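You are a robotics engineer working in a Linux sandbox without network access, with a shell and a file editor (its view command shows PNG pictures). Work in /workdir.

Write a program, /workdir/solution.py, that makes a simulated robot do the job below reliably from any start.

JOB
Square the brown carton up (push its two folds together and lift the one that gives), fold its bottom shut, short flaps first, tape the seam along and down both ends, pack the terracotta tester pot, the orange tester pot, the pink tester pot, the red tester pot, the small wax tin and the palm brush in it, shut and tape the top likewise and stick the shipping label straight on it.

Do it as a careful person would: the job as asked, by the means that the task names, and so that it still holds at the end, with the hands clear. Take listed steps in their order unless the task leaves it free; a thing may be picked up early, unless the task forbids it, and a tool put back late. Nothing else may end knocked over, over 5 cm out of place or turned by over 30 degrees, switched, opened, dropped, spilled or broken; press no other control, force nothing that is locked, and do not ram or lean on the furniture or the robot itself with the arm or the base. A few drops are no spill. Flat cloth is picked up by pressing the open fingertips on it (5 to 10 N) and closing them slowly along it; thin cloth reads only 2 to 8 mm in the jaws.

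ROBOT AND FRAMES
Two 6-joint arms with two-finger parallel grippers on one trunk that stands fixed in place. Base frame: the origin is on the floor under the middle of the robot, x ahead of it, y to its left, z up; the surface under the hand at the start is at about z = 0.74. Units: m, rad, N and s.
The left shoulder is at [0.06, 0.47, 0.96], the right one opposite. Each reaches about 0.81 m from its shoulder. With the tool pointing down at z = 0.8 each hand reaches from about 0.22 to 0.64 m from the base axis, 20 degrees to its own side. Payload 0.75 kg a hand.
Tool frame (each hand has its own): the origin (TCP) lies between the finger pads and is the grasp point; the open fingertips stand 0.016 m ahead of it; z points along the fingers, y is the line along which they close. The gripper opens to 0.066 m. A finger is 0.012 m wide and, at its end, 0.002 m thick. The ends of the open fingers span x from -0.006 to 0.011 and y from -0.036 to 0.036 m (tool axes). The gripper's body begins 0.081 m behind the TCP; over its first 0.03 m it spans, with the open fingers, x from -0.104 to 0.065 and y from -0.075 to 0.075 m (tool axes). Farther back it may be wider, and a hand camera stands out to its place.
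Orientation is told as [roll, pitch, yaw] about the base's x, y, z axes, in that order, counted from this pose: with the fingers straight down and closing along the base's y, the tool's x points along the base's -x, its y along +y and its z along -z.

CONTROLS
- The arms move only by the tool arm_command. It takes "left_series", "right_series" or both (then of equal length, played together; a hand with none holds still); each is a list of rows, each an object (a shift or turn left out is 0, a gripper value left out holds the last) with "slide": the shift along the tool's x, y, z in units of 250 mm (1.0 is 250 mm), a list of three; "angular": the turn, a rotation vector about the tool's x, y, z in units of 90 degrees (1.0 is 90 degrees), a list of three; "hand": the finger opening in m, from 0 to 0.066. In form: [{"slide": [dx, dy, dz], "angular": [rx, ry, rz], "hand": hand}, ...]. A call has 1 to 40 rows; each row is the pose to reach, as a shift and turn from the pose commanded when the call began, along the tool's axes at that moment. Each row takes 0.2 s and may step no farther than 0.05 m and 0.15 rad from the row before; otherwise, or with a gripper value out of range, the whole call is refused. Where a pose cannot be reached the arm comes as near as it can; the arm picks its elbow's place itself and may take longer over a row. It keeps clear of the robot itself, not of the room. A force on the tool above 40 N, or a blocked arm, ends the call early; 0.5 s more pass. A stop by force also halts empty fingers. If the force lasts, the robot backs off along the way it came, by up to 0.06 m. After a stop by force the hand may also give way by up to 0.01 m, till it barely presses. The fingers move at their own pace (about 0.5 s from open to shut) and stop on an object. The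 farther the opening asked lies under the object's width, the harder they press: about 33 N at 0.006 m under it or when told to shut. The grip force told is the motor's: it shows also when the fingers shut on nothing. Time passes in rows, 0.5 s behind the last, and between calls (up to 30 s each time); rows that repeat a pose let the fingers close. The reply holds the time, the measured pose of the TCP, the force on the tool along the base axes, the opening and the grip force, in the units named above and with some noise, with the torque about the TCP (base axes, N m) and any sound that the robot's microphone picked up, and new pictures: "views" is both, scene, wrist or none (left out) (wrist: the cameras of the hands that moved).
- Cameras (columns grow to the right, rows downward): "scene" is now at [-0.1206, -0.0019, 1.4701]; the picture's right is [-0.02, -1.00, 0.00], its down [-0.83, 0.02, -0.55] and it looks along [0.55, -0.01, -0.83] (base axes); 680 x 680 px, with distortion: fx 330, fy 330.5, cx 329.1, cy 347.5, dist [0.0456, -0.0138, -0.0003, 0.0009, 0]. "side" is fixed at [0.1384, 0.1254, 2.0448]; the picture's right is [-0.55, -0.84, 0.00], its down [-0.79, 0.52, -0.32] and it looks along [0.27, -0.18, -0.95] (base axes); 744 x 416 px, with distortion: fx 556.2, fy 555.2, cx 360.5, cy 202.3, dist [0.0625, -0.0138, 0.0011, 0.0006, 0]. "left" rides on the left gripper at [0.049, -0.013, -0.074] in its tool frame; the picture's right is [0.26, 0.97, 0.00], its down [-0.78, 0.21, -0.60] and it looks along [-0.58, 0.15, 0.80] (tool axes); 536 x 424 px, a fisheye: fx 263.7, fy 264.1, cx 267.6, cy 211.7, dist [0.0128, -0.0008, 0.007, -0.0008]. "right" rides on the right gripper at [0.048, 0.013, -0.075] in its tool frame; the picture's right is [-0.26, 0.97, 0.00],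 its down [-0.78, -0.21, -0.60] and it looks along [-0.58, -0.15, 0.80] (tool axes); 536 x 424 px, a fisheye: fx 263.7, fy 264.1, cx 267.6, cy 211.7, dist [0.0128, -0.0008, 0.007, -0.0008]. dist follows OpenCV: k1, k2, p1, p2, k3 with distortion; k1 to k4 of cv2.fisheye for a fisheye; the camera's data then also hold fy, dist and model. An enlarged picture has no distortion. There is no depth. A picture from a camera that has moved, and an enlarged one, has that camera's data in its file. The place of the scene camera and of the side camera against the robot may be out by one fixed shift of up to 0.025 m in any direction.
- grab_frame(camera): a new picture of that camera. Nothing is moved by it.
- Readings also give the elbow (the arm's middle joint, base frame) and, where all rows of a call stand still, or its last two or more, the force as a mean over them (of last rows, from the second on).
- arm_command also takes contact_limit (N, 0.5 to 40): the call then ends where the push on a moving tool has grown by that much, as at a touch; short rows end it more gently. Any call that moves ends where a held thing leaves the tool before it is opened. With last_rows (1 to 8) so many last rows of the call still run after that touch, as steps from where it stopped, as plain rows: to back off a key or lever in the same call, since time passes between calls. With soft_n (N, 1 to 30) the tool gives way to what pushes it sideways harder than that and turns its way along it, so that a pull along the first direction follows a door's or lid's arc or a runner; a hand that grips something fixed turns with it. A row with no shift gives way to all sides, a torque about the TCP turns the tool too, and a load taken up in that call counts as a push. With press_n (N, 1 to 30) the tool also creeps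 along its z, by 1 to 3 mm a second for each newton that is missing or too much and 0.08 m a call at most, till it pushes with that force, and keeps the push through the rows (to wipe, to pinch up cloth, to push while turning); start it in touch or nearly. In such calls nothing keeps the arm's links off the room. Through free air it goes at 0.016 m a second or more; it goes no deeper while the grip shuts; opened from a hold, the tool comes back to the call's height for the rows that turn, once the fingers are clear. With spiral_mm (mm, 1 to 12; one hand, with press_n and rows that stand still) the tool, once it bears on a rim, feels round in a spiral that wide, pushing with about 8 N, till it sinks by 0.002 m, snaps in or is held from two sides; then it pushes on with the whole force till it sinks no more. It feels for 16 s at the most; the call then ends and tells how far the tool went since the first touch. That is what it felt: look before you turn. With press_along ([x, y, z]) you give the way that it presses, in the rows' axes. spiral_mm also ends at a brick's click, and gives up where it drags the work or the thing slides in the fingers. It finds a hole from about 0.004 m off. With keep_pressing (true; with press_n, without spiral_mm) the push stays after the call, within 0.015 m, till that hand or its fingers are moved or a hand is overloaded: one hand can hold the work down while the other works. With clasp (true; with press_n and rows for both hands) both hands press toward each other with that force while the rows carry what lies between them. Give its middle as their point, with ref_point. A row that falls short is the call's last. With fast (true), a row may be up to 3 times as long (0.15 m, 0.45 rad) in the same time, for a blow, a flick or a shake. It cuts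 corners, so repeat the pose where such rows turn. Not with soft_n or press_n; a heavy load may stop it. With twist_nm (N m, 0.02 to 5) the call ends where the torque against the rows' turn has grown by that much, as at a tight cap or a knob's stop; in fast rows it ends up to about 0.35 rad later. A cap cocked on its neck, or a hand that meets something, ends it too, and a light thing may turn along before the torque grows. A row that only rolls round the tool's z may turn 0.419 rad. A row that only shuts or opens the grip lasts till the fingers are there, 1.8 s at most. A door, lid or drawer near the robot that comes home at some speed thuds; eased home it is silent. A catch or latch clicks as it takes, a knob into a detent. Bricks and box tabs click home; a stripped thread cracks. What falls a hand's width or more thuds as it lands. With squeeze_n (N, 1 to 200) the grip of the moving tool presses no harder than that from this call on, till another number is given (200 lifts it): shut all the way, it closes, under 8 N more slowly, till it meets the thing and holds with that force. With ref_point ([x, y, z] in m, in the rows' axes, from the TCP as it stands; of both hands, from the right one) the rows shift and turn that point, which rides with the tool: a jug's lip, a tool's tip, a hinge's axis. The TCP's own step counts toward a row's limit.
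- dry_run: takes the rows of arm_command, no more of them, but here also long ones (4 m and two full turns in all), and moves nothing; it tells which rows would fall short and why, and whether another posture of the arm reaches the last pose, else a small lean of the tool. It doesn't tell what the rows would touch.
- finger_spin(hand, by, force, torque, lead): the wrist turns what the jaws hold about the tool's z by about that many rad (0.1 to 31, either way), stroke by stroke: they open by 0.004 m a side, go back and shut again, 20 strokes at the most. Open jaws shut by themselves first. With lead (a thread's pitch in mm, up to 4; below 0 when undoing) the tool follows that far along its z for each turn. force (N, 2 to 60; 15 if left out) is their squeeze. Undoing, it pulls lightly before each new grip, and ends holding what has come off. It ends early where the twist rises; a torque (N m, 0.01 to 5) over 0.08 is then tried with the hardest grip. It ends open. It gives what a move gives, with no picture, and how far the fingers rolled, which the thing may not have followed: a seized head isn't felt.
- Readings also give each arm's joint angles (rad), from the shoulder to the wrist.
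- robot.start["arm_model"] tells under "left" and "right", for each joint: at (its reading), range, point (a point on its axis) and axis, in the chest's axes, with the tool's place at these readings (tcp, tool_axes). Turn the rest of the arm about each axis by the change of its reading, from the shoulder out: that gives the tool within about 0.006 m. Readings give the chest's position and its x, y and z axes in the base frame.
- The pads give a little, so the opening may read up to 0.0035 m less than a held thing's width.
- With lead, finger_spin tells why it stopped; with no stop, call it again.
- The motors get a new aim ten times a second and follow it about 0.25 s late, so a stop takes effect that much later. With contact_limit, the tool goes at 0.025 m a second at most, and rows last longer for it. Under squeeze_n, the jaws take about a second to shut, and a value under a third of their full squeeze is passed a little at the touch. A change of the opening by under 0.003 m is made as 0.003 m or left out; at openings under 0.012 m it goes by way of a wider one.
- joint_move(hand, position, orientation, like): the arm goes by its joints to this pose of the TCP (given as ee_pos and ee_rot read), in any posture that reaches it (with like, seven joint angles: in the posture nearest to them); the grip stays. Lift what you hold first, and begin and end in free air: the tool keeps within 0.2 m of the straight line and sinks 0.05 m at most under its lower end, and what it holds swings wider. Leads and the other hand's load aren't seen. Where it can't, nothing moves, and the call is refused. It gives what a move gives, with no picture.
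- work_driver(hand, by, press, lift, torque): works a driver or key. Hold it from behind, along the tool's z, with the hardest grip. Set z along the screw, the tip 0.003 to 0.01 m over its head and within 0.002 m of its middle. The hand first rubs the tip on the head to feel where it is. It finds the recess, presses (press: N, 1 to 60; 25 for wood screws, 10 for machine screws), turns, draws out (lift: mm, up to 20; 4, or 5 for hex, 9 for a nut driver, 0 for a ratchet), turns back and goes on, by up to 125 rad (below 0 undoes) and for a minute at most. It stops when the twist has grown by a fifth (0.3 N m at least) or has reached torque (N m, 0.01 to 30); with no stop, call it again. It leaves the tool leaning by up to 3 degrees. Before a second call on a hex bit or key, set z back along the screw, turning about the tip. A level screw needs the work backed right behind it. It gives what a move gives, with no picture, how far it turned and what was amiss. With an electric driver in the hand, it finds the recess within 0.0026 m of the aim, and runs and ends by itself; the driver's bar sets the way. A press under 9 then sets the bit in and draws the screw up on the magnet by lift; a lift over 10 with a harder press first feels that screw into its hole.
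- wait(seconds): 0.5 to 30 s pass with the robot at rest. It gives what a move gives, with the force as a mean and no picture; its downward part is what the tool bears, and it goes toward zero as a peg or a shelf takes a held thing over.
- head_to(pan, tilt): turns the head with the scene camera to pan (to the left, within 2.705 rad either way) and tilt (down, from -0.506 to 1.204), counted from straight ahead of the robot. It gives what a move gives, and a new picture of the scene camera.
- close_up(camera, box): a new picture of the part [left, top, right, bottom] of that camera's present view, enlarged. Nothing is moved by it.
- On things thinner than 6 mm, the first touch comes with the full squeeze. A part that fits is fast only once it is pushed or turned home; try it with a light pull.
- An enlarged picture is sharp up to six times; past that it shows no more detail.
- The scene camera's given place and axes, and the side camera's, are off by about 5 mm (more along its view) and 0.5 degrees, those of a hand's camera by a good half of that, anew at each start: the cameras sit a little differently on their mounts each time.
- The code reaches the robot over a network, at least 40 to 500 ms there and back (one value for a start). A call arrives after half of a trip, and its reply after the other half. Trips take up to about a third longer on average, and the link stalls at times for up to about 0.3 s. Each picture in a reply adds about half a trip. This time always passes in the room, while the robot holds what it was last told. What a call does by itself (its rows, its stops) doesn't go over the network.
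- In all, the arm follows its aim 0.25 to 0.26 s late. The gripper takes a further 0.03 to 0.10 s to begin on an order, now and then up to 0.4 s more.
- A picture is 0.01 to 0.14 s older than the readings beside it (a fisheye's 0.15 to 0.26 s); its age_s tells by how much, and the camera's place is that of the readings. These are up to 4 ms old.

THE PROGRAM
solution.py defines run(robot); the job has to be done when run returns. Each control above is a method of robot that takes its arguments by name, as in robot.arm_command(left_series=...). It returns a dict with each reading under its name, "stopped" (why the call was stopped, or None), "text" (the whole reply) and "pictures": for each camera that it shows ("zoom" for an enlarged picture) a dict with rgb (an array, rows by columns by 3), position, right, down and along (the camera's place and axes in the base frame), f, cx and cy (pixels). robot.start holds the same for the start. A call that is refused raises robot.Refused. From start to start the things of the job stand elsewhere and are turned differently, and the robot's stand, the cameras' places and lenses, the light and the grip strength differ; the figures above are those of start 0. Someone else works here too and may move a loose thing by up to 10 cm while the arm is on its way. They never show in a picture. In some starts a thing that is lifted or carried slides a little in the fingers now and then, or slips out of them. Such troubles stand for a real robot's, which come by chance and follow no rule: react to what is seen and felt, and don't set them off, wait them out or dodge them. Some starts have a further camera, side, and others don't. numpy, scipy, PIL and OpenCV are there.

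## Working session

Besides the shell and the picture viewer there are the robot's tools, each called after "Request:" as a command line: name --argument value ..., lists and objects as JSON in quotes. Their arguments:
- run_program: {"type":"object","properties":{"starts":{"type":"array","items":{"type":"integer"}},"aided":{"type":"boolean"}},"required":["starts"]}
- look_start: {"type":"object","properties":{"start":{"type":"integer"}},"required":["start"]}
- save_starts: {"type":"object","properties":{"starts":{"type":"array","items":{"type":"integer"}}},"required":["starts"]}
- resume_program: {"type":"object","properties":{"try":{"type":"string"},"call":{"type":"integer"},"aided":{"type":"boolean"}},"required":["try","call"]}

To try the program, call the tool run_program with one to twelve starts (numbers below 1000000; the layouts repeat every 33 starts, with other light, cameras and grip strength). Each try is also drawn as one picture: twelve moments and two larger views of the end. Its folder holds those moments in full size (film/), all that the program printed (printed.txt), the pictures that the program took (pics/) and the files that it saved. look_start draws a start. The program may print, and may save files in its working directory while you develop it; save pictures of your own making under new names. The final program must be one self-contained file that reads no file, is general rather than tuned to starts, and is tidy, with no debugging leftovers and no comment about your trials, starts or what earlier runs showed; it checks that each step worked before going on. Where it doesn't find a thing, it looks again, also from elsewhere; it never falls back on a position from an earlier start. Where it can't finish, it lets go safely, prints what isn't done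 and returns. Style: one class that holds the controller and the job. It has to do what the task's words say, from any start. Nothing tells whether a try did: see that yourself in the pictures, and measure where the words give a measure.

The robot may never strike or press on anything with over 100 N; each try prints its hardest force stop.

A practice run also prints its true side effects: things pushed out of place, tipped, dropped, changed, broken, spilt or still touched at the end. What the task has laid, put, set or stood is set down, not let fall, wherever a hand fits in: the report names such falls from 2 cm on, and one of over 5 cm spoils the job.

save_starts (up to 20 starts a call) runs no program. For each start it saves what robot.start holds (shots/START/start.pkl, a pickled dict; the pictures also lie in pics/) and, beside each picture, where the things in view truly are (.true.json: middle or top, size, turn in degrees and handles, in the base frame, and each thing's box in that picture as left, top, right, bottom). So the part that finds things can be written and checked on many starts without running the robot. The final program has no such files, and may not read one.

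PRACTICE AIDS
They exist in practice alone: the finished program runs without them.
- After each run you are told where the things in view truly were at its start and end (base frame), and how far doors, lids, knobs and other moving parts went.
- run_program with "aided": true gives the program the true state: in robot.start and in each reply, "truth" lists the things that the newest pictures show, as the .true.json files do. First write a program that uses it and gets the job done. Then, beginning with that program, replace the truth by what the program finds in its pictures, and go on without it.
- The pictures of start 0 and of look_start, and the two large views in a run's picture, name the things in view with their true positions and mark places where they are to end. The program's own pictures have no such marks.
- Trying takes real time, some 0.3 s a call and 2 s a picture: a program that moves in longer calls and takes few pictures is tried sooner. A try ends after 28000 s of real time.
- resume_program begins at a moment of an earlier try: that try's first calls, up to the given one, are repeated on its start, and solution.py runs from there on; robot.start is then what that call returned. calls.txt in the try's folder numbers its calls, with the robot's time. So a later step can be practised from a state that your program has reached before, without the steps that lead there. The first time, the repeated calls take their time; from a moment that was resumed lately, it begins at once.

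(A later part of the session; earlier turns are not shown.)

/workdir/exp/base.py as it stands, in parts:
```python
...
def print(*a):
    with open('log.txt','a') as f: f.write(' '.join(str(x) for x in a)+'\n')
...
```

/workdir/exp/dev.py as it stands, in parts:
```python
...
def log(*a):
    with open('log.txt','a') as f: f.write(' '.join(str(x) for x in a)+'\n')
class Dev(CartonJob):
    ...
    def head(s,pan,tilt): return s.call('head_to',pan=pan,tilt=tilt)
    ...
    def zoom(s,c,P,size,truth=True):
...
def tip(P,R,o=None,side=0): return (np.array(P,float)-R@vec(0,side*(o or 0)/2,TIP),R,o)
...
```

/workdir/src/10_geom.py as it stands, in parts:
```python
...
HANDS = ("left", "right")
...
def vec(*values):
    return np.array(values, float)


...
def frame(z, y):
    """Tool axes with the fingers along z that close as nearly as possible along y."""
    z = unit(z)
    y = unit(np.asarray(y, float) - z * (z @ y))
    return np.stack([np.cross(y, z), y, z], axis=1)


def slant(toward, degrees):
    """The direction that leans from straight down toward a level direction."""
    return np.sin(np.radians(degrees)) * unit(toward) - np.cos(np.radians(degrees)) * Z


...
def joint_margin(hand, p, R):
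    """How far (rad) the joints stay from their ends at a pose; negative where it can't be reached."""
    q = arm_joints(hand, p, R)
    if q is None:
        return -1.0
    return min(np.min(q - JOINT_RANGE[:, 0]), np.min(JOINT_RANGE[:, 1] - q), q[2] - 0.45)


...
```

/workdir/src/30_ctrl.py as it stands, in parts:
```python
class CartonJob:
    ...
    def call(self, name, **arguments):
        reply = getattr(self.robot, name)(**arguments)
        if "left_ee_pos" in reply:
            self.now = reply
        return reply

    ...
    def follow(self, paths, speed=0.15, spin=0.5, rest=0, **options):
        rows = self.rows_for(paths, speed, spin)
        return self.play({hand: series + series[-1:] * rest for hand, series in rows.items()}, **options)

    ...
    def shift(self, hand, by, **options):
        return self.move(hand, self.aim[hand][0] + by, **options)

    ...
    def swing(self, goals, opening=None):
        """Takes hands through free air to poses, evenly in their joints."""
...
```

```bash
cd /workdir && cat src/10_geom.py src/30_ctrl.py exp/dev.py exp/e9.py b.sh l.sh
```

```text
"""Makes up a flat carton, tapes it, packs it and labels it with two arms."""
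import cv2
import numpy as np
from scipy.optimize import least_squares
from scipy.spatial.transform import Rotation

X, Y, Z = np.eye(3)
HANDS = ("left", "right")
TOOL_DOWN = np.diag([-1.0, 1.0, -1.0])

# The arm: shoulder places, link lengths, joint ranges and joint stiffness (N m / rad).
SHOULDER = {"left": np.array([0.06, 0.47, 0.96]), "right": np.array([0.06, -0.47, 0.96])}
UPPER_ARM = np.array([0.0595, 0.0, 0.3])
FOREARM, WRIST_TO_TCP = 0.3, 0.1998
JOINT_RANGE = np.array([[-3.054, 3.054], [-1.815, 1.221], [0.2, 3.106],
                        [-3.054, 3.054], [0.12, 2.199], [-3.054, 3.054]])
JOINT_STIFFNESS = np.array([43.0, 265.0, 227.0, 10.4, 37.0, 10.4])
TIP = 0.016
OPEN = 0.066


def vec(*values):
    return np.array(values, float)


def unit(v):
    return np.asarray(v, float) / np.linalg.norm(v)


def turn(axis, degrees):
    return Rotation.from_rotvec(unit(axis) * np.radians(degrees)).as_matrix()


def rotvec(R):
    return Rotation.from_matrix(R).as_rotvec()


def heading(degrees):
    return vec(np.cos(np.radians(degrees)), np.sin(np.radians(degrees)), 0.0)


def bearing(v):
    return np.degrees(np.arctan2(v[1], v[0]))


def wrap(degrees, period=360.0):
    return (degrees + period / 2) % period - period / 2


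def frame(z, y):
    """Tool axes with the fingers along z that close as nearly as possible along y."""
    z = unit(z)
    y = unit(np.asarray(y, float) - z * (z @ y))
    return np.stack([np.cross(y, z), y, z], axis=1)


def slant(toward, degrees):
    """The direction that leans from straight down toward a level direction."""
    return np.sin(np.radians(degrees)) * unit(toward) - np.cos(np.radians(degrees)) * Z


def about_y(a):
    return np.array([[np.cos(a), 0, np.sin(a)], [0, 1, 0], [-np.sin(a), 0, np.cos(a)]])


def about_z(a):
    return np.array([[np.cos(a), -np.sin(a), 0], [np.sin(a), np.cos(a), 0], [0, 0, 1]])


def arm_chain(hand, q):
    """Pose of the TCP, and a point on and the direction of each joint's axis."""
    upper = about_z(q[0]) @ about_y(q[1])
    fore = upper @ about_y(q[2])
    rolled = fore @ about_z(q[3])
    R = rolled @ about_y(q[4]) @ about_z(q[5])
    elbow = SHOULDER[hand] + upper @ UPPER_ARM
    wrist = elbow + FOREARM * fore[:, 2]
    points = np.array([SHOULDER[hand], SHOULDER[hand], elbow, wrist, wrist, wrist])
    axes = np.array([Z, upper[:, 1], upper[:, 1], fore[:, 2], rolled[:, 1], R[:, 2]])
    return wrist + WRIST_TO_TCP * R[:, 2], R, points, axes


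def arm_joints(hand, p, R):
    """Joint angles for a pose of the TCP (elbow up, wrist bent down); None beyond the reach."""
    w = p - WRIST_TO_TCP * R[:, 2] - SHOULDER[hand]
    upper, lean = np.linalg.norm(UPPER_ARM), np.arctan2(UPPER_ARM[0], UPPER_ARM[2])
    cosine = (w @ w - upper ** 2 - FOREARM ** 2) / (2 * upper * FOREARM)
    if abs(cosine) > 1:
        return None
    bend = np.arccos(cosine)
    waist = np.arctan2(w[1], w[0])
    rise = np.arctan2(np.hypot(w[0], w[1]), w[2]) - np.arctan2(FOREARM * np.sin(bend), upper + FOREARM * cosine)
    M = (about_z(waist) @ about_y(rise + bend)).T @ R
    return vec(waist, rise - lean, bend + lean, np.arctan2(M[1, 2], M[0, 2]),
               np.arccos(np.clip(M[2, 2], -1, 1)), np.arctan2(M[2, 1], -M[2, 0]))


def joint_margin(hand, p, R):
    """How far (rad) the joints stay from their ends at a pose; negative where it can't be reached."""
    q = arm_joints(hand, p, R)
    if q is None:
        return -1.0
    return min(np.min(q - JOINT_RANGE[:, 0]), np.min(JOINT_RANGE[:, 1] - q), q[2] - 0.45)


def joint_lag(hand, q, way, load):
    """How far the soft joints rest from their command: sag, and friction against the way they went."""
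    p, _, points, axes = arm_chain(hand, q)

    def lever(point):
        return np.einsum("ij,ij->i", np.cross(point - points, -Z), axes)

    tool, wrist, elbow = lever(p), lever(points[3]), lever(points[2])
    g1, g2 = tool[1] + (wrist[1] + elbow[1]) / 2, tool[2] + wrist[2] / 2
    sag = vec(0, 22 * g1 + 0.7, 21 * g2, 85 * tool[3], 15 * tool[4] + 0.7, 0) / 1000
    friction = vec(5, 10.7 * abs(g1) + 3.1, 7 * abs(g2) + 4.7, 2.3, 3.3, 4.7) / 1000
    extra = load * tool / JOINT_STIFFNESS
    return sag + extra - way * (friction + 0.2 * np.abs(extra))


class CartonJob:
    """The controller of the two arms and the steps of the job."""

    def __init__(self, robot):
        self.robot = robot
        self.now = robot.start
        self.aim = {hand: self.pose(hand) for hand in HANDS}
        self.sent = dict(self.aim)
        self.way = {hand: np.zeros(6) for hand in HANDS}
        self.load = {hand: 0.0 for hand in HANDS}

    # ------------------------------------------------------------------ moving

    def call(self, name, **arguments):
        reply = getattr(self.robot, name)(**arguments)
        if "left_ee_pos" in reply:
            self.now = reply
        return reply

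    def pose(self, hand):
        angles = self.now[hand + "_ee_rot"]
        return vec(*self.now[hand + "_ee_pos"]), Rotation.from_euler("xyz", angles).as_matrix() @ TOOL_DOWN

    def opening(self, hand):
        return self.now[hand + "_opening"]

    def held_back(self, hand, point=vec(0, 0, TIP)):
        """How far a point of the tool rests from where it was sent."""
        (p, R), (aim_p, aim_R) = self.pose(hand), self.aim[hand]
        return p + R @ point - aim_p - aim_R @ point

    def rows_for(self, paths, speed, spin):
        """Cuts the hands' waypoints (place, axes, opening; None keeps) into rows that are played together."""
        rows = {hand: [] for hand in paths}
        at = dict(self.aim)
        for points in zip(*paths.values()):
            legs, count = {}, 1
            for hand, point in zip(paths, points):
                p, R, opening = (*point, None)[:3]
                p = at[hand][0] if p is None else np.asarray(p, float)
                R = at[hand][1] if R is None else R
                legs[hand] = (p - at[hand][0], rotvec(at[hand][1].T @ R), opening)
                count = max(count, np.linalg.norm(legs[hand][0]) / min(0.2 * speed, 0.034),
                            np.linalg.norm(legs[hand][1]) / min(0.2 * spin, 0.105))
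            count = int(np.ceil(count - 1e-6))
            for hand, (shift, twist, opening) in legs.items():
                p, R = at[hand]
                rows[hand] += [(p + shift * k / count, R @ Rotation.from_rotvec(twist * k / count).as_matrix(), opening)
                               for k in range(1, count + 1)]
                at[hand] = rows[hand][-1][:2]
        return rows

    def led_rows(self, hand, rows):
        """The poses to command so that the lagging joints arrive at the rows."""
        q, way, led = arm_joints(hand, *self.aim[hand]), self.way[hand], []
        for p, R, _ in rows:
            nxt = arm_joints(hand, p, R)
            if joint_margin(hand, p, R) < 0.01 or np.abs(nxt - q)[[3, 5]].max() > 1.5:
                raise RuntimeError(f"the {hand} hand can't reach {np.round(p, 3)}")
            way, q = np.clip(way + (nxt - q) / 0.002, -1, 1), nxt
            led.append((*arm_chain(hand, q - joint_lag(hand, q, way, self.load[hand]))[:2], way))
        return led

    def play(self, rows, **options):
        """Sends the rows; False where the robot stopped short."""
        led = {hand: self.led_rows(hand, rows[hand]) for hand in rows}
        total, first = len(next(iter(rows.values()))), 0
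        while first < total:
            last = min(total, first + 40)
            for hand in rows:
                turned = [np.linalg.norm(rotvec(self.sent[hand][1].T @ R)) for _, R, _ in led[hand][first:last]]
                last = min([last] + [first + k for k, angle in enumerate(turned) if angle > 2.8])
            series = {}
            for hand in rows:
                p0, R0 = self.sent[hand]
                series[hand + "_series"] = [
                    {"slide": (R0.T @ (p - p0) / 0.25).tolist(), "angular": (rotvec(R0.T @ R) / (np.pi / 2)).tolist(),
                     **({} if row[2] is None else {"hand": float(row[2])})}
                    for (p, R, _), row in zip(led[hand][first:last], rows[hand][first:last])]
            reply = self.call("arm_command", **series, **options)
            if reply["stopped"] or "out of reach" in reply["text"]:
                for hand in rows:
                    self.aim[hand] = self.sent[hand] = self.pose(hand)
                    self.way[hand] = np.zeros(6)
                return False
            for hand in rows:
                self.aim[hand] = rows[hand][last - 1][:2]
                self.sent[hand], self.way[hand] = led[hand][last - 1][:2], led[hand][last - 1][2]
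            first = last
        return True

    def follow(self, paths, speed=0.15, spin=0.5, rest=0, **options):
        rows = self.rows_for(paths, speed, spin)
        return self.play({hand: series + series[-1:] * rest for hand, series in rows.items()}, **options)

    def move(self, hand, p=None, R=None, opening=None, **options):
        return self.follow({hand: [(p, R, opening)]}, **options)

    def shift(self, hand, by, **options):
        return self.move(hand, self.aim[hand][0] + by, **options)

    def grip(self, hand, opening, **options):
        return self.move(hand, opening=opening, rest=2, **options)

    def swing(self, goals, opening=None):
        """Takes hands through free air to poses, evenly in their joints."""
        ends = {hand: (arm_joints(hand, *self.aim[hand]), arm_joints(hand, *goal)) for hand, goal in goals.items()}
        if any(b is None for _, b in ends.values()):
            raise RuntimeError("a pose is out of reach")
        count = max(1, int(np.ceil(max(np.abs(b - a).max() for a, b in ends.values()) / 0.08)))
        paths = {}
        for hand, (a, b) in ends.items():
            paths[hand] = []
            for t in np.linspace(0, 1, count + 1)[1:]:
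                p, R = arm_chain(hand, a + t * (b - a))[:2]
                p[2] = max(p[2], self.aim[hand][0][2] + t * (goals[hand][0][2] - self.aim[hand][0][2]))
                paths[hand].append((p if joint_margin(hand, p, R) > 0.01 else arm_chain(hand, a + t * (b - a))[0], R, opening))
        return self.follow(paths, speed=0.2, spin=0.6)

import json, pickle, time
np.set_printoptions(precision=3,suppress=True,linewidth=170)
def log(*a):
    with open('log.txt','a') as f: f.write(' '.join(str(x) for x in a)+'\n')
class Dev(CartonJob):
    SKIP=('robot','now','T')
    quiet=False
    def __init__(s,robot):
        s.n=0; s.pend=None; s.cams={}
        super().__init__(robot)
        if RESUME: s.__dict__.update(pickle.loads(RESUME))
    def dump(s):
        d={k:v for k,v in s.__dict__.items() if k not in s.SKIP}
        def strip(v):
            if isinstance(v,dict): return {k:(strip(x) if k!='rgb' else np.zeros(x.shape[:2]+(0,),np.uint8)) for k,x in v.items()}
            return v
        with open('state.pk','ab') as f: pickle.dump((s.n,pickle.dumps(strip(d))),f)
    def call(s,name,**a):
        s.dump()
        r=super().call(name,**a); s.n+=1
        for c,p in r.get('pictures',{}).items():
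            if c!='zoom': s.cams[c]=p
        if r.get('truth') is not None and r.get('pictures'): s.T={t['name'].replace('brown carton ',''):t for t in r['truth']}
        return r
    def play(s,rows,**o):
        ok=super().play(rows,**o); L=s.now
        if not s.quiet or not ok:
          for h in rows:
            p,R=s.pose(h)
            log(f"#{s.n} t={L['time_s']:.0f} {h[0]} tip={p+R[:,2]*TIP} d={np.round(s.held_back(h)*1000).astype(int)} dR={np.round(np.degrees(rotvec(R@s.aim[h][1].T))).astype(int)} F={np.round(L[h+'_force']).astype(int)} o={L[h+'_opening']*1000:.1f} g={L[h+'_grasp_force']:.0f}")
        extra=[l for l in L['text'].split('\n') if not l.startswith(('time_s','left_','right_','chest','head pan','left joints','right joints','stops so'))]
        if extra: log('   ',extra)
        return ok
    def head(s,pan,tilt): return s.call('head_to',pan=pan,tilt=tilt)
    def shot(s,c): return s.call('grab_frame',camera=c)
    def zoom(s,c,P,size,truth=True):
        if c not in s.cams: s.shot(c)
        p=s.cams[c]; d=np.array(P)-p['position']; z=d@p['along']; x=d@p['right']/z; y=d@p['down']/z
        g=1+p['dist'][0]*(x*x+y*y)
        u,v=p['cx']+p['f']*x*g,p['cy']+p['f']*y*g; w=p['f']*size/2/z
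        H,Wd=p['rgb'].shape[:2]
        r=s.call('close_up',camera=c,box=[int(max(0,u-w)),int(max(0,v-w)),int(min(Wd,u+w)),int(min(H,v+w))])
        if truth: s.truth()
        return r
    def truth(s):
        T=getattr(s,'T',{})
        log(f'  @{s.n}',' | '.join(f"{n} {t.get('centre',t.get('top'))} y{t.get('yaw')} t{t.get('tilt')}" for n,t in T.items() if n in('brown carton','red tape gun')),'|',
            ' '.join(f"{n[0].upper()}{n.split()[1][0]}={t['now']:.0f}" for n,t in sorted(T.items()) if 'now' in t and n.split()[0] in('left','right','front','back')))
def tip(P,R,o=None,side=0): return (np.array(P,float)-R@vec(0,side*(o or 0)/2,TIP),R,o)
def run(robot):
    b=Dev(robot)
    try: script(b)
    except Exception:
        import traceback; log(traceback.format_exc()[-900:])
    b.dump()
def script(b):
    b.head(-0.25,0.8)
    RL=frame(slant(-Y,25),X)
    if RL[2,0]<0: RL=frame(RL[:,2],-X)
    def RR(t): return frame(slant(Y,t),Z)
    o=0.04
    def tipR(y,z,t): return tip([0.42,y,z],RR(t),o,-1)
    b.swing({'left':tip([0.42,-0.033,0.85],RL)[:2],'right':tipR(-0.435,0.85,30)[:2]},0.03)
    b.follow({'left':[tip([0.42,-0.033,0.76],RL,0.02)],'right':[tipR(-0.435,0.76,30)]})
    b.follow({'left':[tip([0.42,-0.033,0.736],RL,0.02)],'right':[tipR(-0.435,0.734,30)]},speed=0.05)
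    C=[0.43,-0.23,0.80]
    b.zoom('scene',C,0.6)
    z=0.734+b.held_back('right',vec(0,-o/2,TIP))[2]
    b.follow({'right':[tipR(-0.435,z+0.003,30)]},speed=0.05)
    for y in (-0.42,-0.405,-0.39):
        b.follow({'right':[tipR(y,z+0.003,30)]},speed=0.05)
    b.zoom('scene',C,0.6)
    yh=-0.037-0.22
    def arc(ph,push=0.01):
        t=30+15*min(1,ph/60); a=np.radians(ph)
        c=vec(0,yh-0.16*np.cos(a),0.748+0.16*np.sin(a))+0.014*RR(t)[:,2]+vec(0,push,0)
        return tipR(c[1],c[2],t)
    for a0,a1 in((0,8),(8,20),(20,40),(40,65)):
        b.follow({'right':[arc(p,0.02) for p in np.linspace(a0,a1,4)[1:]]},speed=0.06)
        b.zoom('scene',C,0.6)
#!/bin/bash
# b.sh expfile [run[_startN] call]
cd /workdir
python3 - "$@" <<'P'
import sys,pickle,glob
a=sys.argv[1:]; R=None
if len(a)>1:
    r=a[1].split('_'); d=glob.glob(f'runs/{int(r[0]):03d}_'+('start'+r[1] if len(r)>1 else '*'))[0]; n=int(a[2])
    with open(d+'/state.pk','rb') as f:
        while True:
            try: k,s=pickle.load(f)
            except EOFError: break
            if k==n: R=s
    assert R; print(d,n)
src=''.join(open(f).read() for f in sorted(glob.glob('src/[0-8]*.py')))
open('solution.py','w').write(src+f'\nRESUME={R!r}\n'+open('exp/dev.py').read()+open('exp/'+a[0]+'.py').read())
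P
#!/bin/bash
cd /workdir; d=$(ls -d runs/* | tail -1); cut -c1-${1:-190} $d/log.txt | grep -v '^#[0-9]* \(zoom\|shot\)'
```

```bash
cd /workdir && cat tools/m.py tools/cam.py tools/truth.py; ls runs/012_start11 runs/012_start11/pics; cat runs/012_start11/log.txt | cut -c1-220; cat runs/012_start11/calls.txt | cut -c1-150
```

```text
#!/usr/bin/env python3
"""m.py RUN [ids...] [-c cols] [-s size] : montage of pictures -> tmp/m.png"""
import sys,glob,cv2,numpy as np,os
a=sys.argv[1:]; cols=3; size=520; out='tmp/m.png'; kind=''
for f in('-c','-s','-o','-k'):
    if f in a:
        i=a.index(f); v=a[i+1]; del a[i:i+2]
        if f=='-c': cols=int(v)
        elif f=='-s': size=int(v)
        elif f=='-k': kind=v
        else: out=v
d=sorted(glob.glob('runs/*'))[-1] if a[0]=='last' else glob.glob(f'runs/{int(a[0]):03d}_*')[0]
fs=sorted(glob.glob(d+'/pics/*.png'),key=lambda f:int(os.path.basename(f).split('_')[0]))
num=lambda f:int(os.path.basename(f).split('_')[0])
if len(a)>1:
    sel=[]
    for x in a[1:]:
        lo,hi=(x.split('-')+[x])[:2] if '-' in x else (x,x)
        sel+=[f for f in fs if int(lo)<=num(f)<=int(hi)]
    fs=sel
else: fs=[f for f in fs if num(f)>0]
if kind: fs=[f for f in fs if any(k in os.path.basename(f) for k in kind.split(','))]
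ims=[]
for f in fs:
    im=cv2.imread(f); h,w=im.shape[:2]; k=size/max(h,w); im=cv2.resize(im,(int(w*k),int(h*k)),interpolation=cv2.INTER_AREA)
    im=(255*(im/255.)**0.8).astype(np.uint8)
    c=np.zeros((size,size,3),np.uint8); c[:im.shape[0],:im.shape[1]]=im
    cv2.putText(c,os.path.basename(f)[:-4],(4,18),0,0.6,(0,255,255),2); ims.append(c)
while len(ims)%cols: ims.append(ims[0]*0)
cv2.imwrite(out,np.vstack([np.hstack(ims[i:i+cols]) for i in range(0,len(ims),cols)])); print(d,len(fs))
import json,numpy as np,cv2
class Cam:
    def __init__(s,d,shift=(0,0,0)):
        s.p=np.array(d['position'],float)+shift
        R=np.array([d['right'],d['down'],d['along']],float).T
        u,_,v=np.linalg.svd(R); s.R=u@v
        s.f=d['f']; s.fy=d.get('fy',d['f']); s.cx=d['cx']; s.cy=d['cy']
        s.model=d.get('model'); s.dist=np.array(d.get('dist',[0]*5),float)
        s.rgb=d.get('rgb')
    @staticmethod
    def load(path,shift=(0,0,0)):
        path=path.replace('.png','').replace('.json','')
        d=json.load(open(path+'.json')); d['rgb']=cv2.imread(path+'.png')[...,::-1].copy()
        return Cam(d,shift)
    def proj(s,X):
        X=np.asarray(X,float); c=(X-s.p)@s.R
        z=np.maximum(c[...,2],1e-4); x=c[...,0]/z; y=c[...,1]/z; k=s.dist
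        if s.model=='fisheye':
            r=np.hypot(c[...,0],c[...,1])+1e-12; t=np.arctan2(r,c[...,2]); td=t*(1+k[0]*t**2+k[1]*t**4+k[2]*t**6+k[3]*t**8)
            x=c[...,0]/r*td; y=c[...,1]/r*td
        elif s.model=='radial':
            r2=x*x+y*y; g=1+k[0]*r2+k[1]*r2**2+k[4]*r2**3
            x,y=x*g+2*k[2]*x*y+k[3]*(r2+2*x*x), y*g+k[2]*(r2+2*y*y)+2*k[3]*x*y
        return np.stack([s.cx+s.f*x,s.cy+s.fy*y],-1)
    def ray(s,uv):
        uv=np.asarray(uv,float); x=(uv[...,0]-s.cx)/s.f; y=(uv[...,1]-s.cy)/s.fy; k=s.dist
        if s.model=='fisheye':
            td=np.hypot(x,y)+1e-12; t=td.copy()
            for _ in range(8): t=td/(1+k[0]*t**2+k[1]*t**4+k[2]*t**6+k[3]*t**8)
            d=np.stack([x/td*np.sin(t),y/td*np.sin(t),np.cos(t)],-1)
        else:
            x0,y0=x,y
            if s.model=='radial':
                for _ in range(8):
                    r2=x*x+y*y; g=1+k[0]*r2+k[1]*r2**2+k[4]*r2**3
                    x,y=(x0-2*k[2]*x*y-k[3]*(r2+2*x*x))/g,(y0-k[2]*(r2+2*y*y)-2*k[3]*x*y)/g
            d=np.stack([x,y,np.ones_like(x)],-1); d/=np.linalg.norm(d,axis=-1,keepdims=True)
        return d@s.R.T
    def onz(s,uv,z):
        d=s.ray(uv); return s.p+d*((z-s.p[2])/d[...,2])[...,None]
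    def top(s,x0,x1,y0,y1,z,res=0.001):
        xs=np.arange(x1,x0,-res); ys=np.arange(y1,y0,-res)
        X=np.stack(np.broadcast_arrays(xs[:,None],ys[None,:],z),-1)
        uv=s.proj(X).astype(np.float32)
        return cv2.remap(s.rgb,uv[...,0],uv[...,1],cv2.INTER_LINEAR)
import json,numpy as np,glob
for s in range(23):
    T={}
    for f in glob.glob(f'shots/{s}/pics/*.true.json'):
        for t in json.load(open(f))['things']: T[t['name']]=t
    i=T['brown carton inside']
    g=lambda n,k: T.get(n,{}).get(k)
    print(s,'inside',i['top'],i['size'],i['yaw'],'| feeder',g('label feeder','centre'),g('label feeder','yaw'),'lab',g('shipping label','centre'),g('shipping label','size'), 'bw',g('brown carton back wall','centre'),g('brown carton back wall','now'),'lw',g('brown carton left wall','centre'), [k for k in T if 'carton' not in k and 'pot' not in k and k not in('palm brush','small wax tin','label feeder','shipping label')])
    print('    ',[ (k.split()[0],T[k]['centre'][:2]) for k in T if 'pot' in k or k in ('palm brush','small wax tin')])
runs/012_start11:
calls.txt
film
film.png
log.txt
pics
printed.txt
solution.py
state.pk

runs/012_start11/pics:
000_left.json
000_left.png
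000_right.json
000_right.png
000_scene.json
000_scene.png
000_side.json
000_side.png
001_scene.json
001_scene.png
006_zoom.json
006_zoom.png
012_zoom.json
012_zoom.png
014_zoom.json
014_zoom.png
016_zoom.json
016_zoom.png
019_zoom.json
019_zoom.png
021_zoom.json
021_zoom.png
#2 t=6 l tip=[ 0.423 -0.037  0.863] d=[ 3 -4 13] dR=[-1 -1  0] F=[-9 10  0] o=30.0 g=0
#2 t=6 r tip=[ 0.425 -0.415  0.867] d=[5 3 7] dR=[ 1 -1  0] F=[6 0 0] o=30.0 g=0
#3 t=8 l tip=[ 0.425 -0.039  0.774] d=[ 5 -6 14] dR=[-1 -1  0] F=[ 0 -2  2] o=20.0 g=0
#3 t=8 r tip=[ 0.426 -0.416  0.778] d=[6 2 8] dR=[ 1 -1 -1] F=[1 0 3] o=40.0 g=0
#4 t=9 l tip=[ 0.425 -0.038  0.748] d=[ 5 -5 12] dR=[-1 -1  0] F=[-8  9  4] o=20.0 g=0
#4 t=9 r tip=[ 0.426 -0.415  0.75 ] d=[6 3 6] dR=[ 1 -1 -1] F=[-5  0  5] o=40.0 g=0
  @5 brown carton [0.43, -0.155, 0.742] y-90.0 t0 | Bb=0 Bt=0 Bw=178 Lb=0 Lt=0 Lw=2 Rb=-0
#6 t=10 r tip=[ 0.425 -0.414  0.759] d=[5 3 6] dR=[ 1 -1  0] F=[ 3  0 -4] o=40.0 g=0
#7 t=12 r tip=[ 0.427 -0.406  0.759] d=[ 7 -3  6] dR=[ 0 -1 -1] F=[ 6 -5 -4] o=40.3 g=0
#8 t=13 r tip=[ 0.43  -0.401  0.76 ] d=[ 10 -14   7] dR=[ 0 -2 -2] F=[ 3 -9 -3] o=41.4 g=4
#9 t=14 r tip=[ 0.433 -0.396  0.76 ] d=[ 13 -23   7] dR=[ 0 -2 -3] F=[  2 -14  -2] o=42.2 g=5
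  @10 brown carton [0.438, -0.141, 0.742] y-90.0 t0 | Bb=0 Bt=0 Bw=178 Lb=0 Lt=0 Lw=2 Rb=-0
#11 t=16 r tip=[ 0.431 -0.391  0.772] d=[ 11 -20   3] dR=[-1 -2 -2] F=[  5 -11  -6] o=42.2 g=6
  @12 brown carton [0.44, -0.137, 0.745] y-91.0 t2 | Bb=0 Bt=0 Bw=178 Lb=0 Lt=0 Lw=2 Rb=-0
#13 t=18 r tip=[ 0.431 -0.386  0.807] d=[ 11 -23   4] dR=[-1 -2 -3] F=[  0 -15  -3] o=42.5 g=6
  @14 brown carton [0.441, -0.135, 0.755] y-92.0 t7 | Bb=0 Bw=178 Fb=0 Lb=0 Lt=0 Lw=2 Rb=-0
#15 t=20 r tip=[ 0.438 -0.373  0.861] d=[ 18 -38   8] dR=[-1 -3 -5] F=[ -2 -20   1] o=42.5 g=6
  @16 brown carton [0.445, -0.13, 0.771] y-91.0 t15 | Bb=0 Bw=178 Fb=0 Lb=0 Lt=0 Lw=2 Rb=-0
#17 t=23 r tip=[ 0.449 -0.362  0.895] d=[0 0 0] dR=[0 0 0] F=[1 0 3] o=40.0 g=0
    ['stopped in row 5 (right hand): the arm was blocked (hand on something outside); the commanded pose is now the measured one']
  @18 brown carton [0.449, -0.133, 0.742] y-89.0 t0 | Bw=178 Fb=-0 Ft=-0 Lb=0 Lt=0 Lw=2 Rb=-0
1 1.4 s head_to
2 6.2 s arm_command
3 7.6 s arm_command
4 9.0 s arm_command
5 9.3 s close_up
6 10.5 s arm_command
7 11.7 s arm_command
8 12.9 s arm_command
9 14.1 s arm_command
10 14.4 s close_up
11 16.0 s arm_command
12 16.3 s close_up
13 17.8 s arm_command
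14 18.1 s close_up
15 20.5 s arm_command
16 20.9 s close_up
17 22.8 s arm_command
18 23.1 s close_up
```

```bash
cd /workdir && python3 tools/m.py 12 -k zoom -c 3 -s 500
```

```text
runs/012_start11 6
```

View /workdir/tmp/m.png

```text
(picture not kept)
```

```bash
cd /workdir && python3 - <<'P'
import re
s=open('src/30_ctrl.py').read()
s=s.replace('''    def pose(self, hand):''','''    def take_hold(self):
        """Commands each hand to where it is, so that the commanded pose is known."""
        for hand in HANDS:
            self.aim[hand] = self.sent[hand] = self.pose(hand)
            self.call("joint_move", hand=hand, position=list(self.now[hand + "_ee_pos"]),
                      orientation=list(self.now[hand + "_ee_rot"]))

    def pose(self, hand):''')
open('src/30_ctrl.py','w').write(s)
P
cat > exp/e10.py <<'E'
def script(b):
    b.take_hold(); log(b.now['text'])
    b.head(-0.25,0.8)
    RL=frame(slant(-Y,25),X)
    if RL[2,0]<0: RL=frame(RL[:,2],-X)
    RR=frame(slant(Y,5),X)
    if joint_margin('right',vec(0.43,-0.44,0.76),RR)<0.1: RR=frame(slant(Y,5),-X)
    b.swing({'left':tip([0.43,-0.036,0.85],RL)[:2],'right':tip([0.43,-0.438,0.85],RR)[:2]},0.03)
    b.follow({'left':[tip([0.43,-0.036,0.76],RL,0.02)],'right':[tip([0.43,-0.438,0.76],RR,0.02)]})
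    b.follow({'left':[tip([0.43,-0.036,0.722],RL,0.02)],'right':[tip([0.43,-0.438,0.743],RR,0.02)]},speed=0.05)
    C=[0.43,-0.23,0.80]
    b.zoom('scene',C,0.6)
    b.shift('right',Y*0.02,speed=0.04)
    for k in range(6):
        if not b.shift('right',Y*0.012,speed=0.04): break
        b.zoom('scene',C,0.6)
        log({n:t['now'] for n,t in b.T.items() if 'wall' in n})
    b.shift('right',Z*0.015,speed=0.04)
    b.zoom('scene',C,0.6)
    log({n:t['now'] for n,t in b.T.items() if 'wall' in n})
E
./b.sh e10
```

```text
(no output)
```

Request:
run_program --starts '[11]' --aided true

```text
start 11: the program ran to its end; ended at 23 s after 19 calls; force stops 0; side effects: kit carton left is still touched; picture: runs/013_start11/film.png
truly, at the start (base frame, m): brown carton middle [0.43, -0.155, 0.742], turned -90.0 degrees; terracotta tester pot middle [0.287, 0.023, 0.766], turned -173.0 degrees; brown carton inside top [0.385, -0.155, 0.823], turned -90.0 degrees; orange tester pot middle [0.375, 0.084, 0.766], turned -106.0 degrees; pink tester pot middle [0.312, 0.179, 0.766], turned -93.0 degrees; red tester pot middle [0.478, 0.029, 0.766], turned -67.0 degrees; small wax tin middle [0.36, 0.007, 0.754], turned -111.0 degrees; palm brush middle [0.536, 0.181, 0.771], turned 161.0 degrees; shipping label middle [0.59, 0.075, 0.815], turned -90.0 degrees; brown carton left wall middle [0.43, -0.125, 0.748], turned to 2.0 degrees (shut 90.0, open 0.0); brown carton left bottom flap middle [0.343, -0.125, 0.748], turned to 0.0 degrees (shut 90.0, open 0.0); brown carton front bottom flap middle [0.339, -0.155, 0.742], turned to 0.0 degrees (shut 90.0, open 0.0); brown carton back wall middle [0.43, -0.315, 0.751], turned to 178.0 degrees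 (shut 90.0, open 0.0); brown carton back bottom flap middle [0.339, -0.315, 0.751], turned to 0.0 degrees (shut 90.0, open 0.0); brown carton left top flap middle [0.517, -0.125, 0.748], turned to 0.0 degrees (shut 90.0, open 0.0); brown carton front top flap middle [0.521, -0.155, 0.742], turned to 0.0 degrees (shut 90.0, open 0.0)
truly, at the end (base frame, m): brown carton middle [0.454, -0.143, 0.742], turned -93.0 degrees; terracotta tester pot middle [0.287, 0.023, 0.766], turned -173.0 degrees; brown carton inside top [0.41, -0.141, 0.823], turned -93.0 degrees; orange tester pot middle [0.375, 0.084, 0.766], turned -106.0 degrees; pink tester pot middle [0.312, 0.179, 0.766], turned -93.0 degrees; red tester pot middle [0.489, 0.047, 0.766], turned -59.0 degrees; small wax tin middle [0.36, 0.007, 0.754], turned -111.0 degrees; palm brush middle [0.536, 0.181, 0.771], turned 161.0 degrees; shipping label middle [0.59, 0.075, 0.815], turned -90.0 degrees; brown carton left wall middle [0.456, -0.113, 0.748], turned to 2.0 degrees (shut 90.0, open 0.0); brown carton back wall middle [0.446, -0.303, 0.751], turned to 178.0 degrees (shut 90.0, open 0.0); brown carton left bottom flap middle [0.369, -0.108, 0.748], turned to 0.0 degrees (shut 90.0, open 0.0); brown carton left top flap middle [0.543, -0.118, 0.748], turned to 0.0 degrees (shut 90.0, open 0.0); brown carton right bottom flap middle [0.357, -0.328, 0.745], turned to -0.0 degrees (shut 90.0, open 0.0); red tape gun middle [0.464, -0.566, 0.769], turned 10.0 degrees; brown carton front bottom flap middle [0.363, -0.138, 0.742], turned to 0.0 degrees (shut 90.0, open 0.0)
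truly, parts that move: brown carton left wall turns from 90 (shut) to 0 (open) degrees: 2 at the start, 2 to 2.1 on the way, 2 at the end; brown carton left bottom flap turns from 90 (shut) to 0 (open) degrees: 0 at the start, 0 to 0 on the way, 0 at the end; brown carton front bottom flap turns from 90 (shut) to 0 (open) degrees: 0 at the start, 0 to 0 on the way, 0 at the end; brown carton back wall turns from 90 (shut) to 0 (open) degrees: 178 at the start, 178 to 178 on the way, 178 at the end; brown carton back bottom flap turns from 90 (shut) to 0 (open) degrees: 0 at the start, 0 to 0 on the way, 0 at the end; brown carton left top flap turns from 90 (shut) to 0 (open) degrees: 0 at the start, 0 to 0 on the way, 0 at the end; brown carton front top flap turns from 90 (shut) to 0 (open) degrees: 0 at the start, 0 to 0 on the way, 0 at the end; brown carton back top flap turns from 90 (shut) to 0 (open) degrees: 0 at the start, 0 to 0 on the way, 0 at the end
```

```bash
cd /workdir && ./l.sh
```

```text
time_s: 1.9
left_ee_pos: [0.3303, 0.1267, 1.0416]
left_ee_rot: [0.024, 0.021, -0.004]
left_force: [0.8, -0.8, 3.0]
left_moment: [0.06, 0.09, -0.02]
left_opening: 0.0659
left_grasp_force: 0.1
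left_joint angles: [0.904, 0.293, 0.0, 1.239, 0.002, 1.641, 0.899]
left_elbow: [0.149, 0.357, 1.2299]
right_ee_pos: [0.3986, -0.1906, 0.9834]
right_ee_rot: [-0.019, 0.021, 0.003]
right_force: [-0.4, 0.2, 1.6]
right_moment: [0.07, -0.05, 0.0]
right_opening: 0.0659
right_grasp_force: 0.1
right_joint angles: [0.689, 0.309, 0.0, 1.41, -0.002, 1.45, 0.686]
right_elbow: [0.1741, -0.3761, 1.2281]
chest position: [0.0, -0.0, 0.9599]
chest axes: [[1.0, 0.0, 0.0], [0.0, 1.0, 0.0], [0.0, 0.0, 1.0]]
head pan, tilt: [0.007, 0.958]
#4 t=8 l tip=[ 0.429 -0.036  0.848] d=[-1  0 -2] dR=[0 0 0] F=[-10  11   0] o=30.0 g=0
#4 t=8 r tip=[ 0.431 -0.438  0.85 ] d=[1 0 0] dR=[0 0 0] F=[ 8  1 -1] o=30.0 g=0
#5 t=9 l tip=[ 0.43  -0.037  0.759] d=[ 0 -1 -1] dR=[0 0 0] F=[ 1 -2  3] o=20.0 g=0
#5 t=9 r tip=[ 0.431 -0.439  0.761] d=[ 1 -1  1] dR=[0 0 0] F=[2 1 2] o=20.0 g=0
#6 t=11 l tip=[ 0.438 -0.044  0.746] d=[ 8 -8 24] dR=[-2 -1  1] F=[-9 11 19] o=21.1 g=2
#6 t=11 r tip=[ 0.43  -0.442  0.743] d=[ 0 -4  0] dR=[0 0 0] F=[ 1 -1  5] o=20.0 g=0
  @7 brown carton [0.434, -0.161, 0.742] y-90.0 t0 | red tape gun [0.464, -0.566, 0.769] y10.0 t0 | Bb=0 Bw=178 Lb=0 Lt=0 Lw=2 Rb=-0
#8 t=13 r tip=[ 0.43  -0.442  0.743] d=[  0 -24   0] dR=[-1  0 -2] F=[ -9 -12   8] o=20.4 g=2
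#9 t=14 r tip=[ 0.432 -0.44   0.744] d=[  2 -34   1] dR=[-1  0 -3] F=[ -7 -17   8] o=20.0 g=0
  @10 brown carton [0.437, -0.16, 0.742] y-90.0 t0 | red tape gun [0.464, -0.566, 0.769] y10.0 t0 | Bb=0 Bw=178 Lb=0 Lt=0 Lw=2 Rb=-0
{'left wall': 2.0, 'back wall': 178.0}
#11 t=16 r tip=[ 0.435 -0.435  0.743] d=[  5 -41   0] dR=[-1  0 -3] F=[ -8 -21   7] o=20.0 g=0
  @12 brown carton [0.443, -0.154, 0.742] y-91.0 t0 | red tape gun [0.464, -0.566, 0.769] y10.0 t0 | Bb=0 Bw=178 Lb=0 Lt=0 Lw=2 Rb=-0
{'left wall': 2.0, 'back wall': 178.0}
#13 t=18 r tip=[ 0.436 -0.429  0.744] d=[  6 -47   1] dR=[-2  0 -4] F=[ -8 -24   8] o=20.0 g=0
  @14 brown carton [0.448, -0.149, 0.742] y-92.0 t0 | red tape gun [0.464, -0.566, 0.769] y10.0 t0 | Bb=0 Bw=178 Lb=0 Lt=0 Lw=2 Rb=-0
{'left wall': 2.0, 'back wall': 178.0}
#15 t=19 r tip=[ 0.437 -0.423  0.744] d=[  7 -53   1] dR=[-2  0 -4] F=[ -9 -28  10] o=20.0 g=0
  @16 brown carton [0.453, -0.143, 0.742] y-93.0 t0 | red tape gun [0.464, -0.566, 0.769] y10.0 t0 | Bb=0 Bw=178 Lb=0 Lt=0 Lw=2 Rb=-0
{'left wall': 2.1, 'back wall': 178.0}
#17 t=21 r tip=[ 0.437 -0.423  0.744] d=[0 0 0] dR=[0 0 0] F=[1 0 1] o=20.0 g=0
    ['stopped in row 2 (right hand): the arm was blocked (hand on something outside); the commanded pose is now the measured one']
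#18 t=22 r tip=[ 0.439 -0.423  0.763] d=[2 0 4] dR=[ 0 -1  0] F=[ 0 -1 -5] o=20.0 g=0
  @19 brown carton [0.454, -0.143, 0.742] y-93.0 t0 | red tape gun [0.464, -0.566, 0.769] y10.0 t0 | Bw=178 Fb=0 Lb=0 Lt=0 Lw=2 Rb=-0
{'left wall': 2.0, 'back wall': 178.0}
```

```bash
cd /workdir && cat > tools/lay.py <<'E'
import json,numpy as np,glob,cv2
def load(s):
    T={}
    for f in sorted(glob.glob(f'shots/{s}/pics/*.true.json')):
        for t in json.load(open(f))['things']: T[t['name'].replace('brown carton ','')]=t
    return T
def hd(a): return np.array([np.cos(np.radians(a)),np.sin(np.radians(a))])
def carton(T):
    t=T['inside']; yaw=t['yaw']; 
    fw=T.get('brown carton')
    c=np.array(t['top'][:2])+0.045*hd(yaw+90)
    return c+0.08*hd(yaw),yaw
if __name__=='__main__':
    ims=[]
    for s in range(23):
        T=load(s); im=np.full((230,400,3),255,np.uint8)
        P=lambda p:(int((0.45-p[1])*320),int((0.85-p[0])*320))
        def rect(c,yaw,a,b,col):
            u,v=hd(yaw),hd(yaw+90); cv2.polylines(im,[np.array([P(c+u*a*i+v*b*j) for i,j in((1,1),(1,-1),(-1,-1),(-1,1))])],True,col,1,cv2.LINE_AA)
        cv2.line(im,P((0.23,0.45)),P((0.23,-0.8)),(180,180,180)); cv2.line(im,P((0.15,0)),P((0.85,0)),(210,210,210))
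        c,yaw=carton(T); rect(c,yaw,0.19,0.13,(0,90,160)); rect(c,yaw,0.19,0.05,(0,90,160)); cv2.circle(im,P(c-0.19*hd(yaw)),3,(0,0,0),-1)
        for n,t in T.items():
            if 'pot' in n or n in('palm brush','small wax tin'): cv2.circle(im,P(t['centre']),int(t['size'][0]*160),(200,0,0),1,cv2.LINE_AA)
            if n=='label feeder': rect(np.array(t['centre'][:2]),t['yaw'],0.06,0.06,(0,120,0))
            if n=='shipping label': rect(np.array(t['centre'][:2]),t['yaw'],0.038,0.057,(0,200,0))
            if n=='red tape gun':
                u,v=hd(t['yaw']),hd(t['yaw']+90); r=np.array(t['centre'][:2])+0.0355*u+0.01*v
                cv2.circle(im,P(r),17,(0,0,220),1); cv2.line(im,P(r-0.062*u-0.021*v),P(r-0.187*u-0.021*v),(0,0,220),4); cv2.circle(im,P(r+0.104*u-0.06*v),4,(0,0,220),-1)
        cv2.putText(im,f'{s} yaw {yaw:.0f}',(4,16),0,0.5,(0,0,0),1); cv2.rectangle(im,(0,0),(399,229),(0,0,0)); ims.append(im)
    ims.append(ims[0]*0+255)
    cv2.imwrite('tmp/m.png',np.vstack([np.hstack(ims[i:i+4]) for i in range(0,24,4)]))
    T=load(11)
    for n,t in T.items():
        if 'flap' in n or 'wall' in n or n=='brown carton': print(n,{k:v for k,v in t.items() if k not in('name','box')})
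E
python3 tools/lay.py
```

```text
brown carton {'centre': [0.43, -0.155, 0.742], 'size': [0.22, 0.101, 0.004], 'yaw': -90.0, 'tilt': 0, 'foot_top_z': [0.74, 0.743]}
left wall {'centre': [0.43, -0.125, 0.748], 'moves': 'turns', 'axis': [-1.0, 0.0, 0.0], 'pivot': [0.43, -0.205, 0.749], 'now': 2.0, 'shut_open': [90.0, 0.0]}
left bottom flap {'centre': [0.343, -0.125, 0.748], 'handles': [[0.31, -0.151, 0.749]], 'moves': 'turns', 'axis': [0.0, -1.0, 0.03], 'pivot': [0.383, -0.125, 0.748], 'now': 0.0, 'shut_open': [90.0, 0.0]}
front bottom flap {'centre': [0.339, -0.155, 0.742], 'handles': [[0.306, -0.119, 0.742]], 'moves': 'turns', 'axis': [0.0, 1.0, 0.0], 'pivot': [0.379, -0.155, 0.742], 'now': 0.0, 'shut_open': [90.0, 0.0]}
back wall {'centre': [0.43, -0.315, 0.751], 'moves': 'turns', 'axis': [-1.0, 0.0, 0.0], 'pivot': [0.43, -0.425, 0.749], 'now': 178.0, 'shut_open': [90.0, 0.0]}
back bottom flap {'centre': [0.339, -0.315, 0.751], 'handles': [[0.306, -0.351, 0.751]], 'moves': 'turns', 'axis': [0.0, -1.0, 0.0], 'pivot': [0.379, -0.315, 0.751], 'now': 0.0, 'shut_open': [90.0, 0.0]}
left top flap {'centre': [0.517, -0.125, 0.748], 'handles': [[0.55, -0.125, 0.748]], 'moves': 'turns', 'axis': [0.0, 1.0, -0.03], 'pivot': [0.477, -0.125, 0.748], 'now': 0.0, 'shut_open': [90.0, 0.0]}
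front top flap {'centre': [0.521, -0.155, 0.742], 'handles': [[0.554, -0.155, 0.742]], 'moves': 'turns', 'axis': [0.0, -1.0, 0.0], 'pivot': [0.481, -0.155, 0.742], 'now': 0.0, 'shut_open': [90.0, 0.0]}
```

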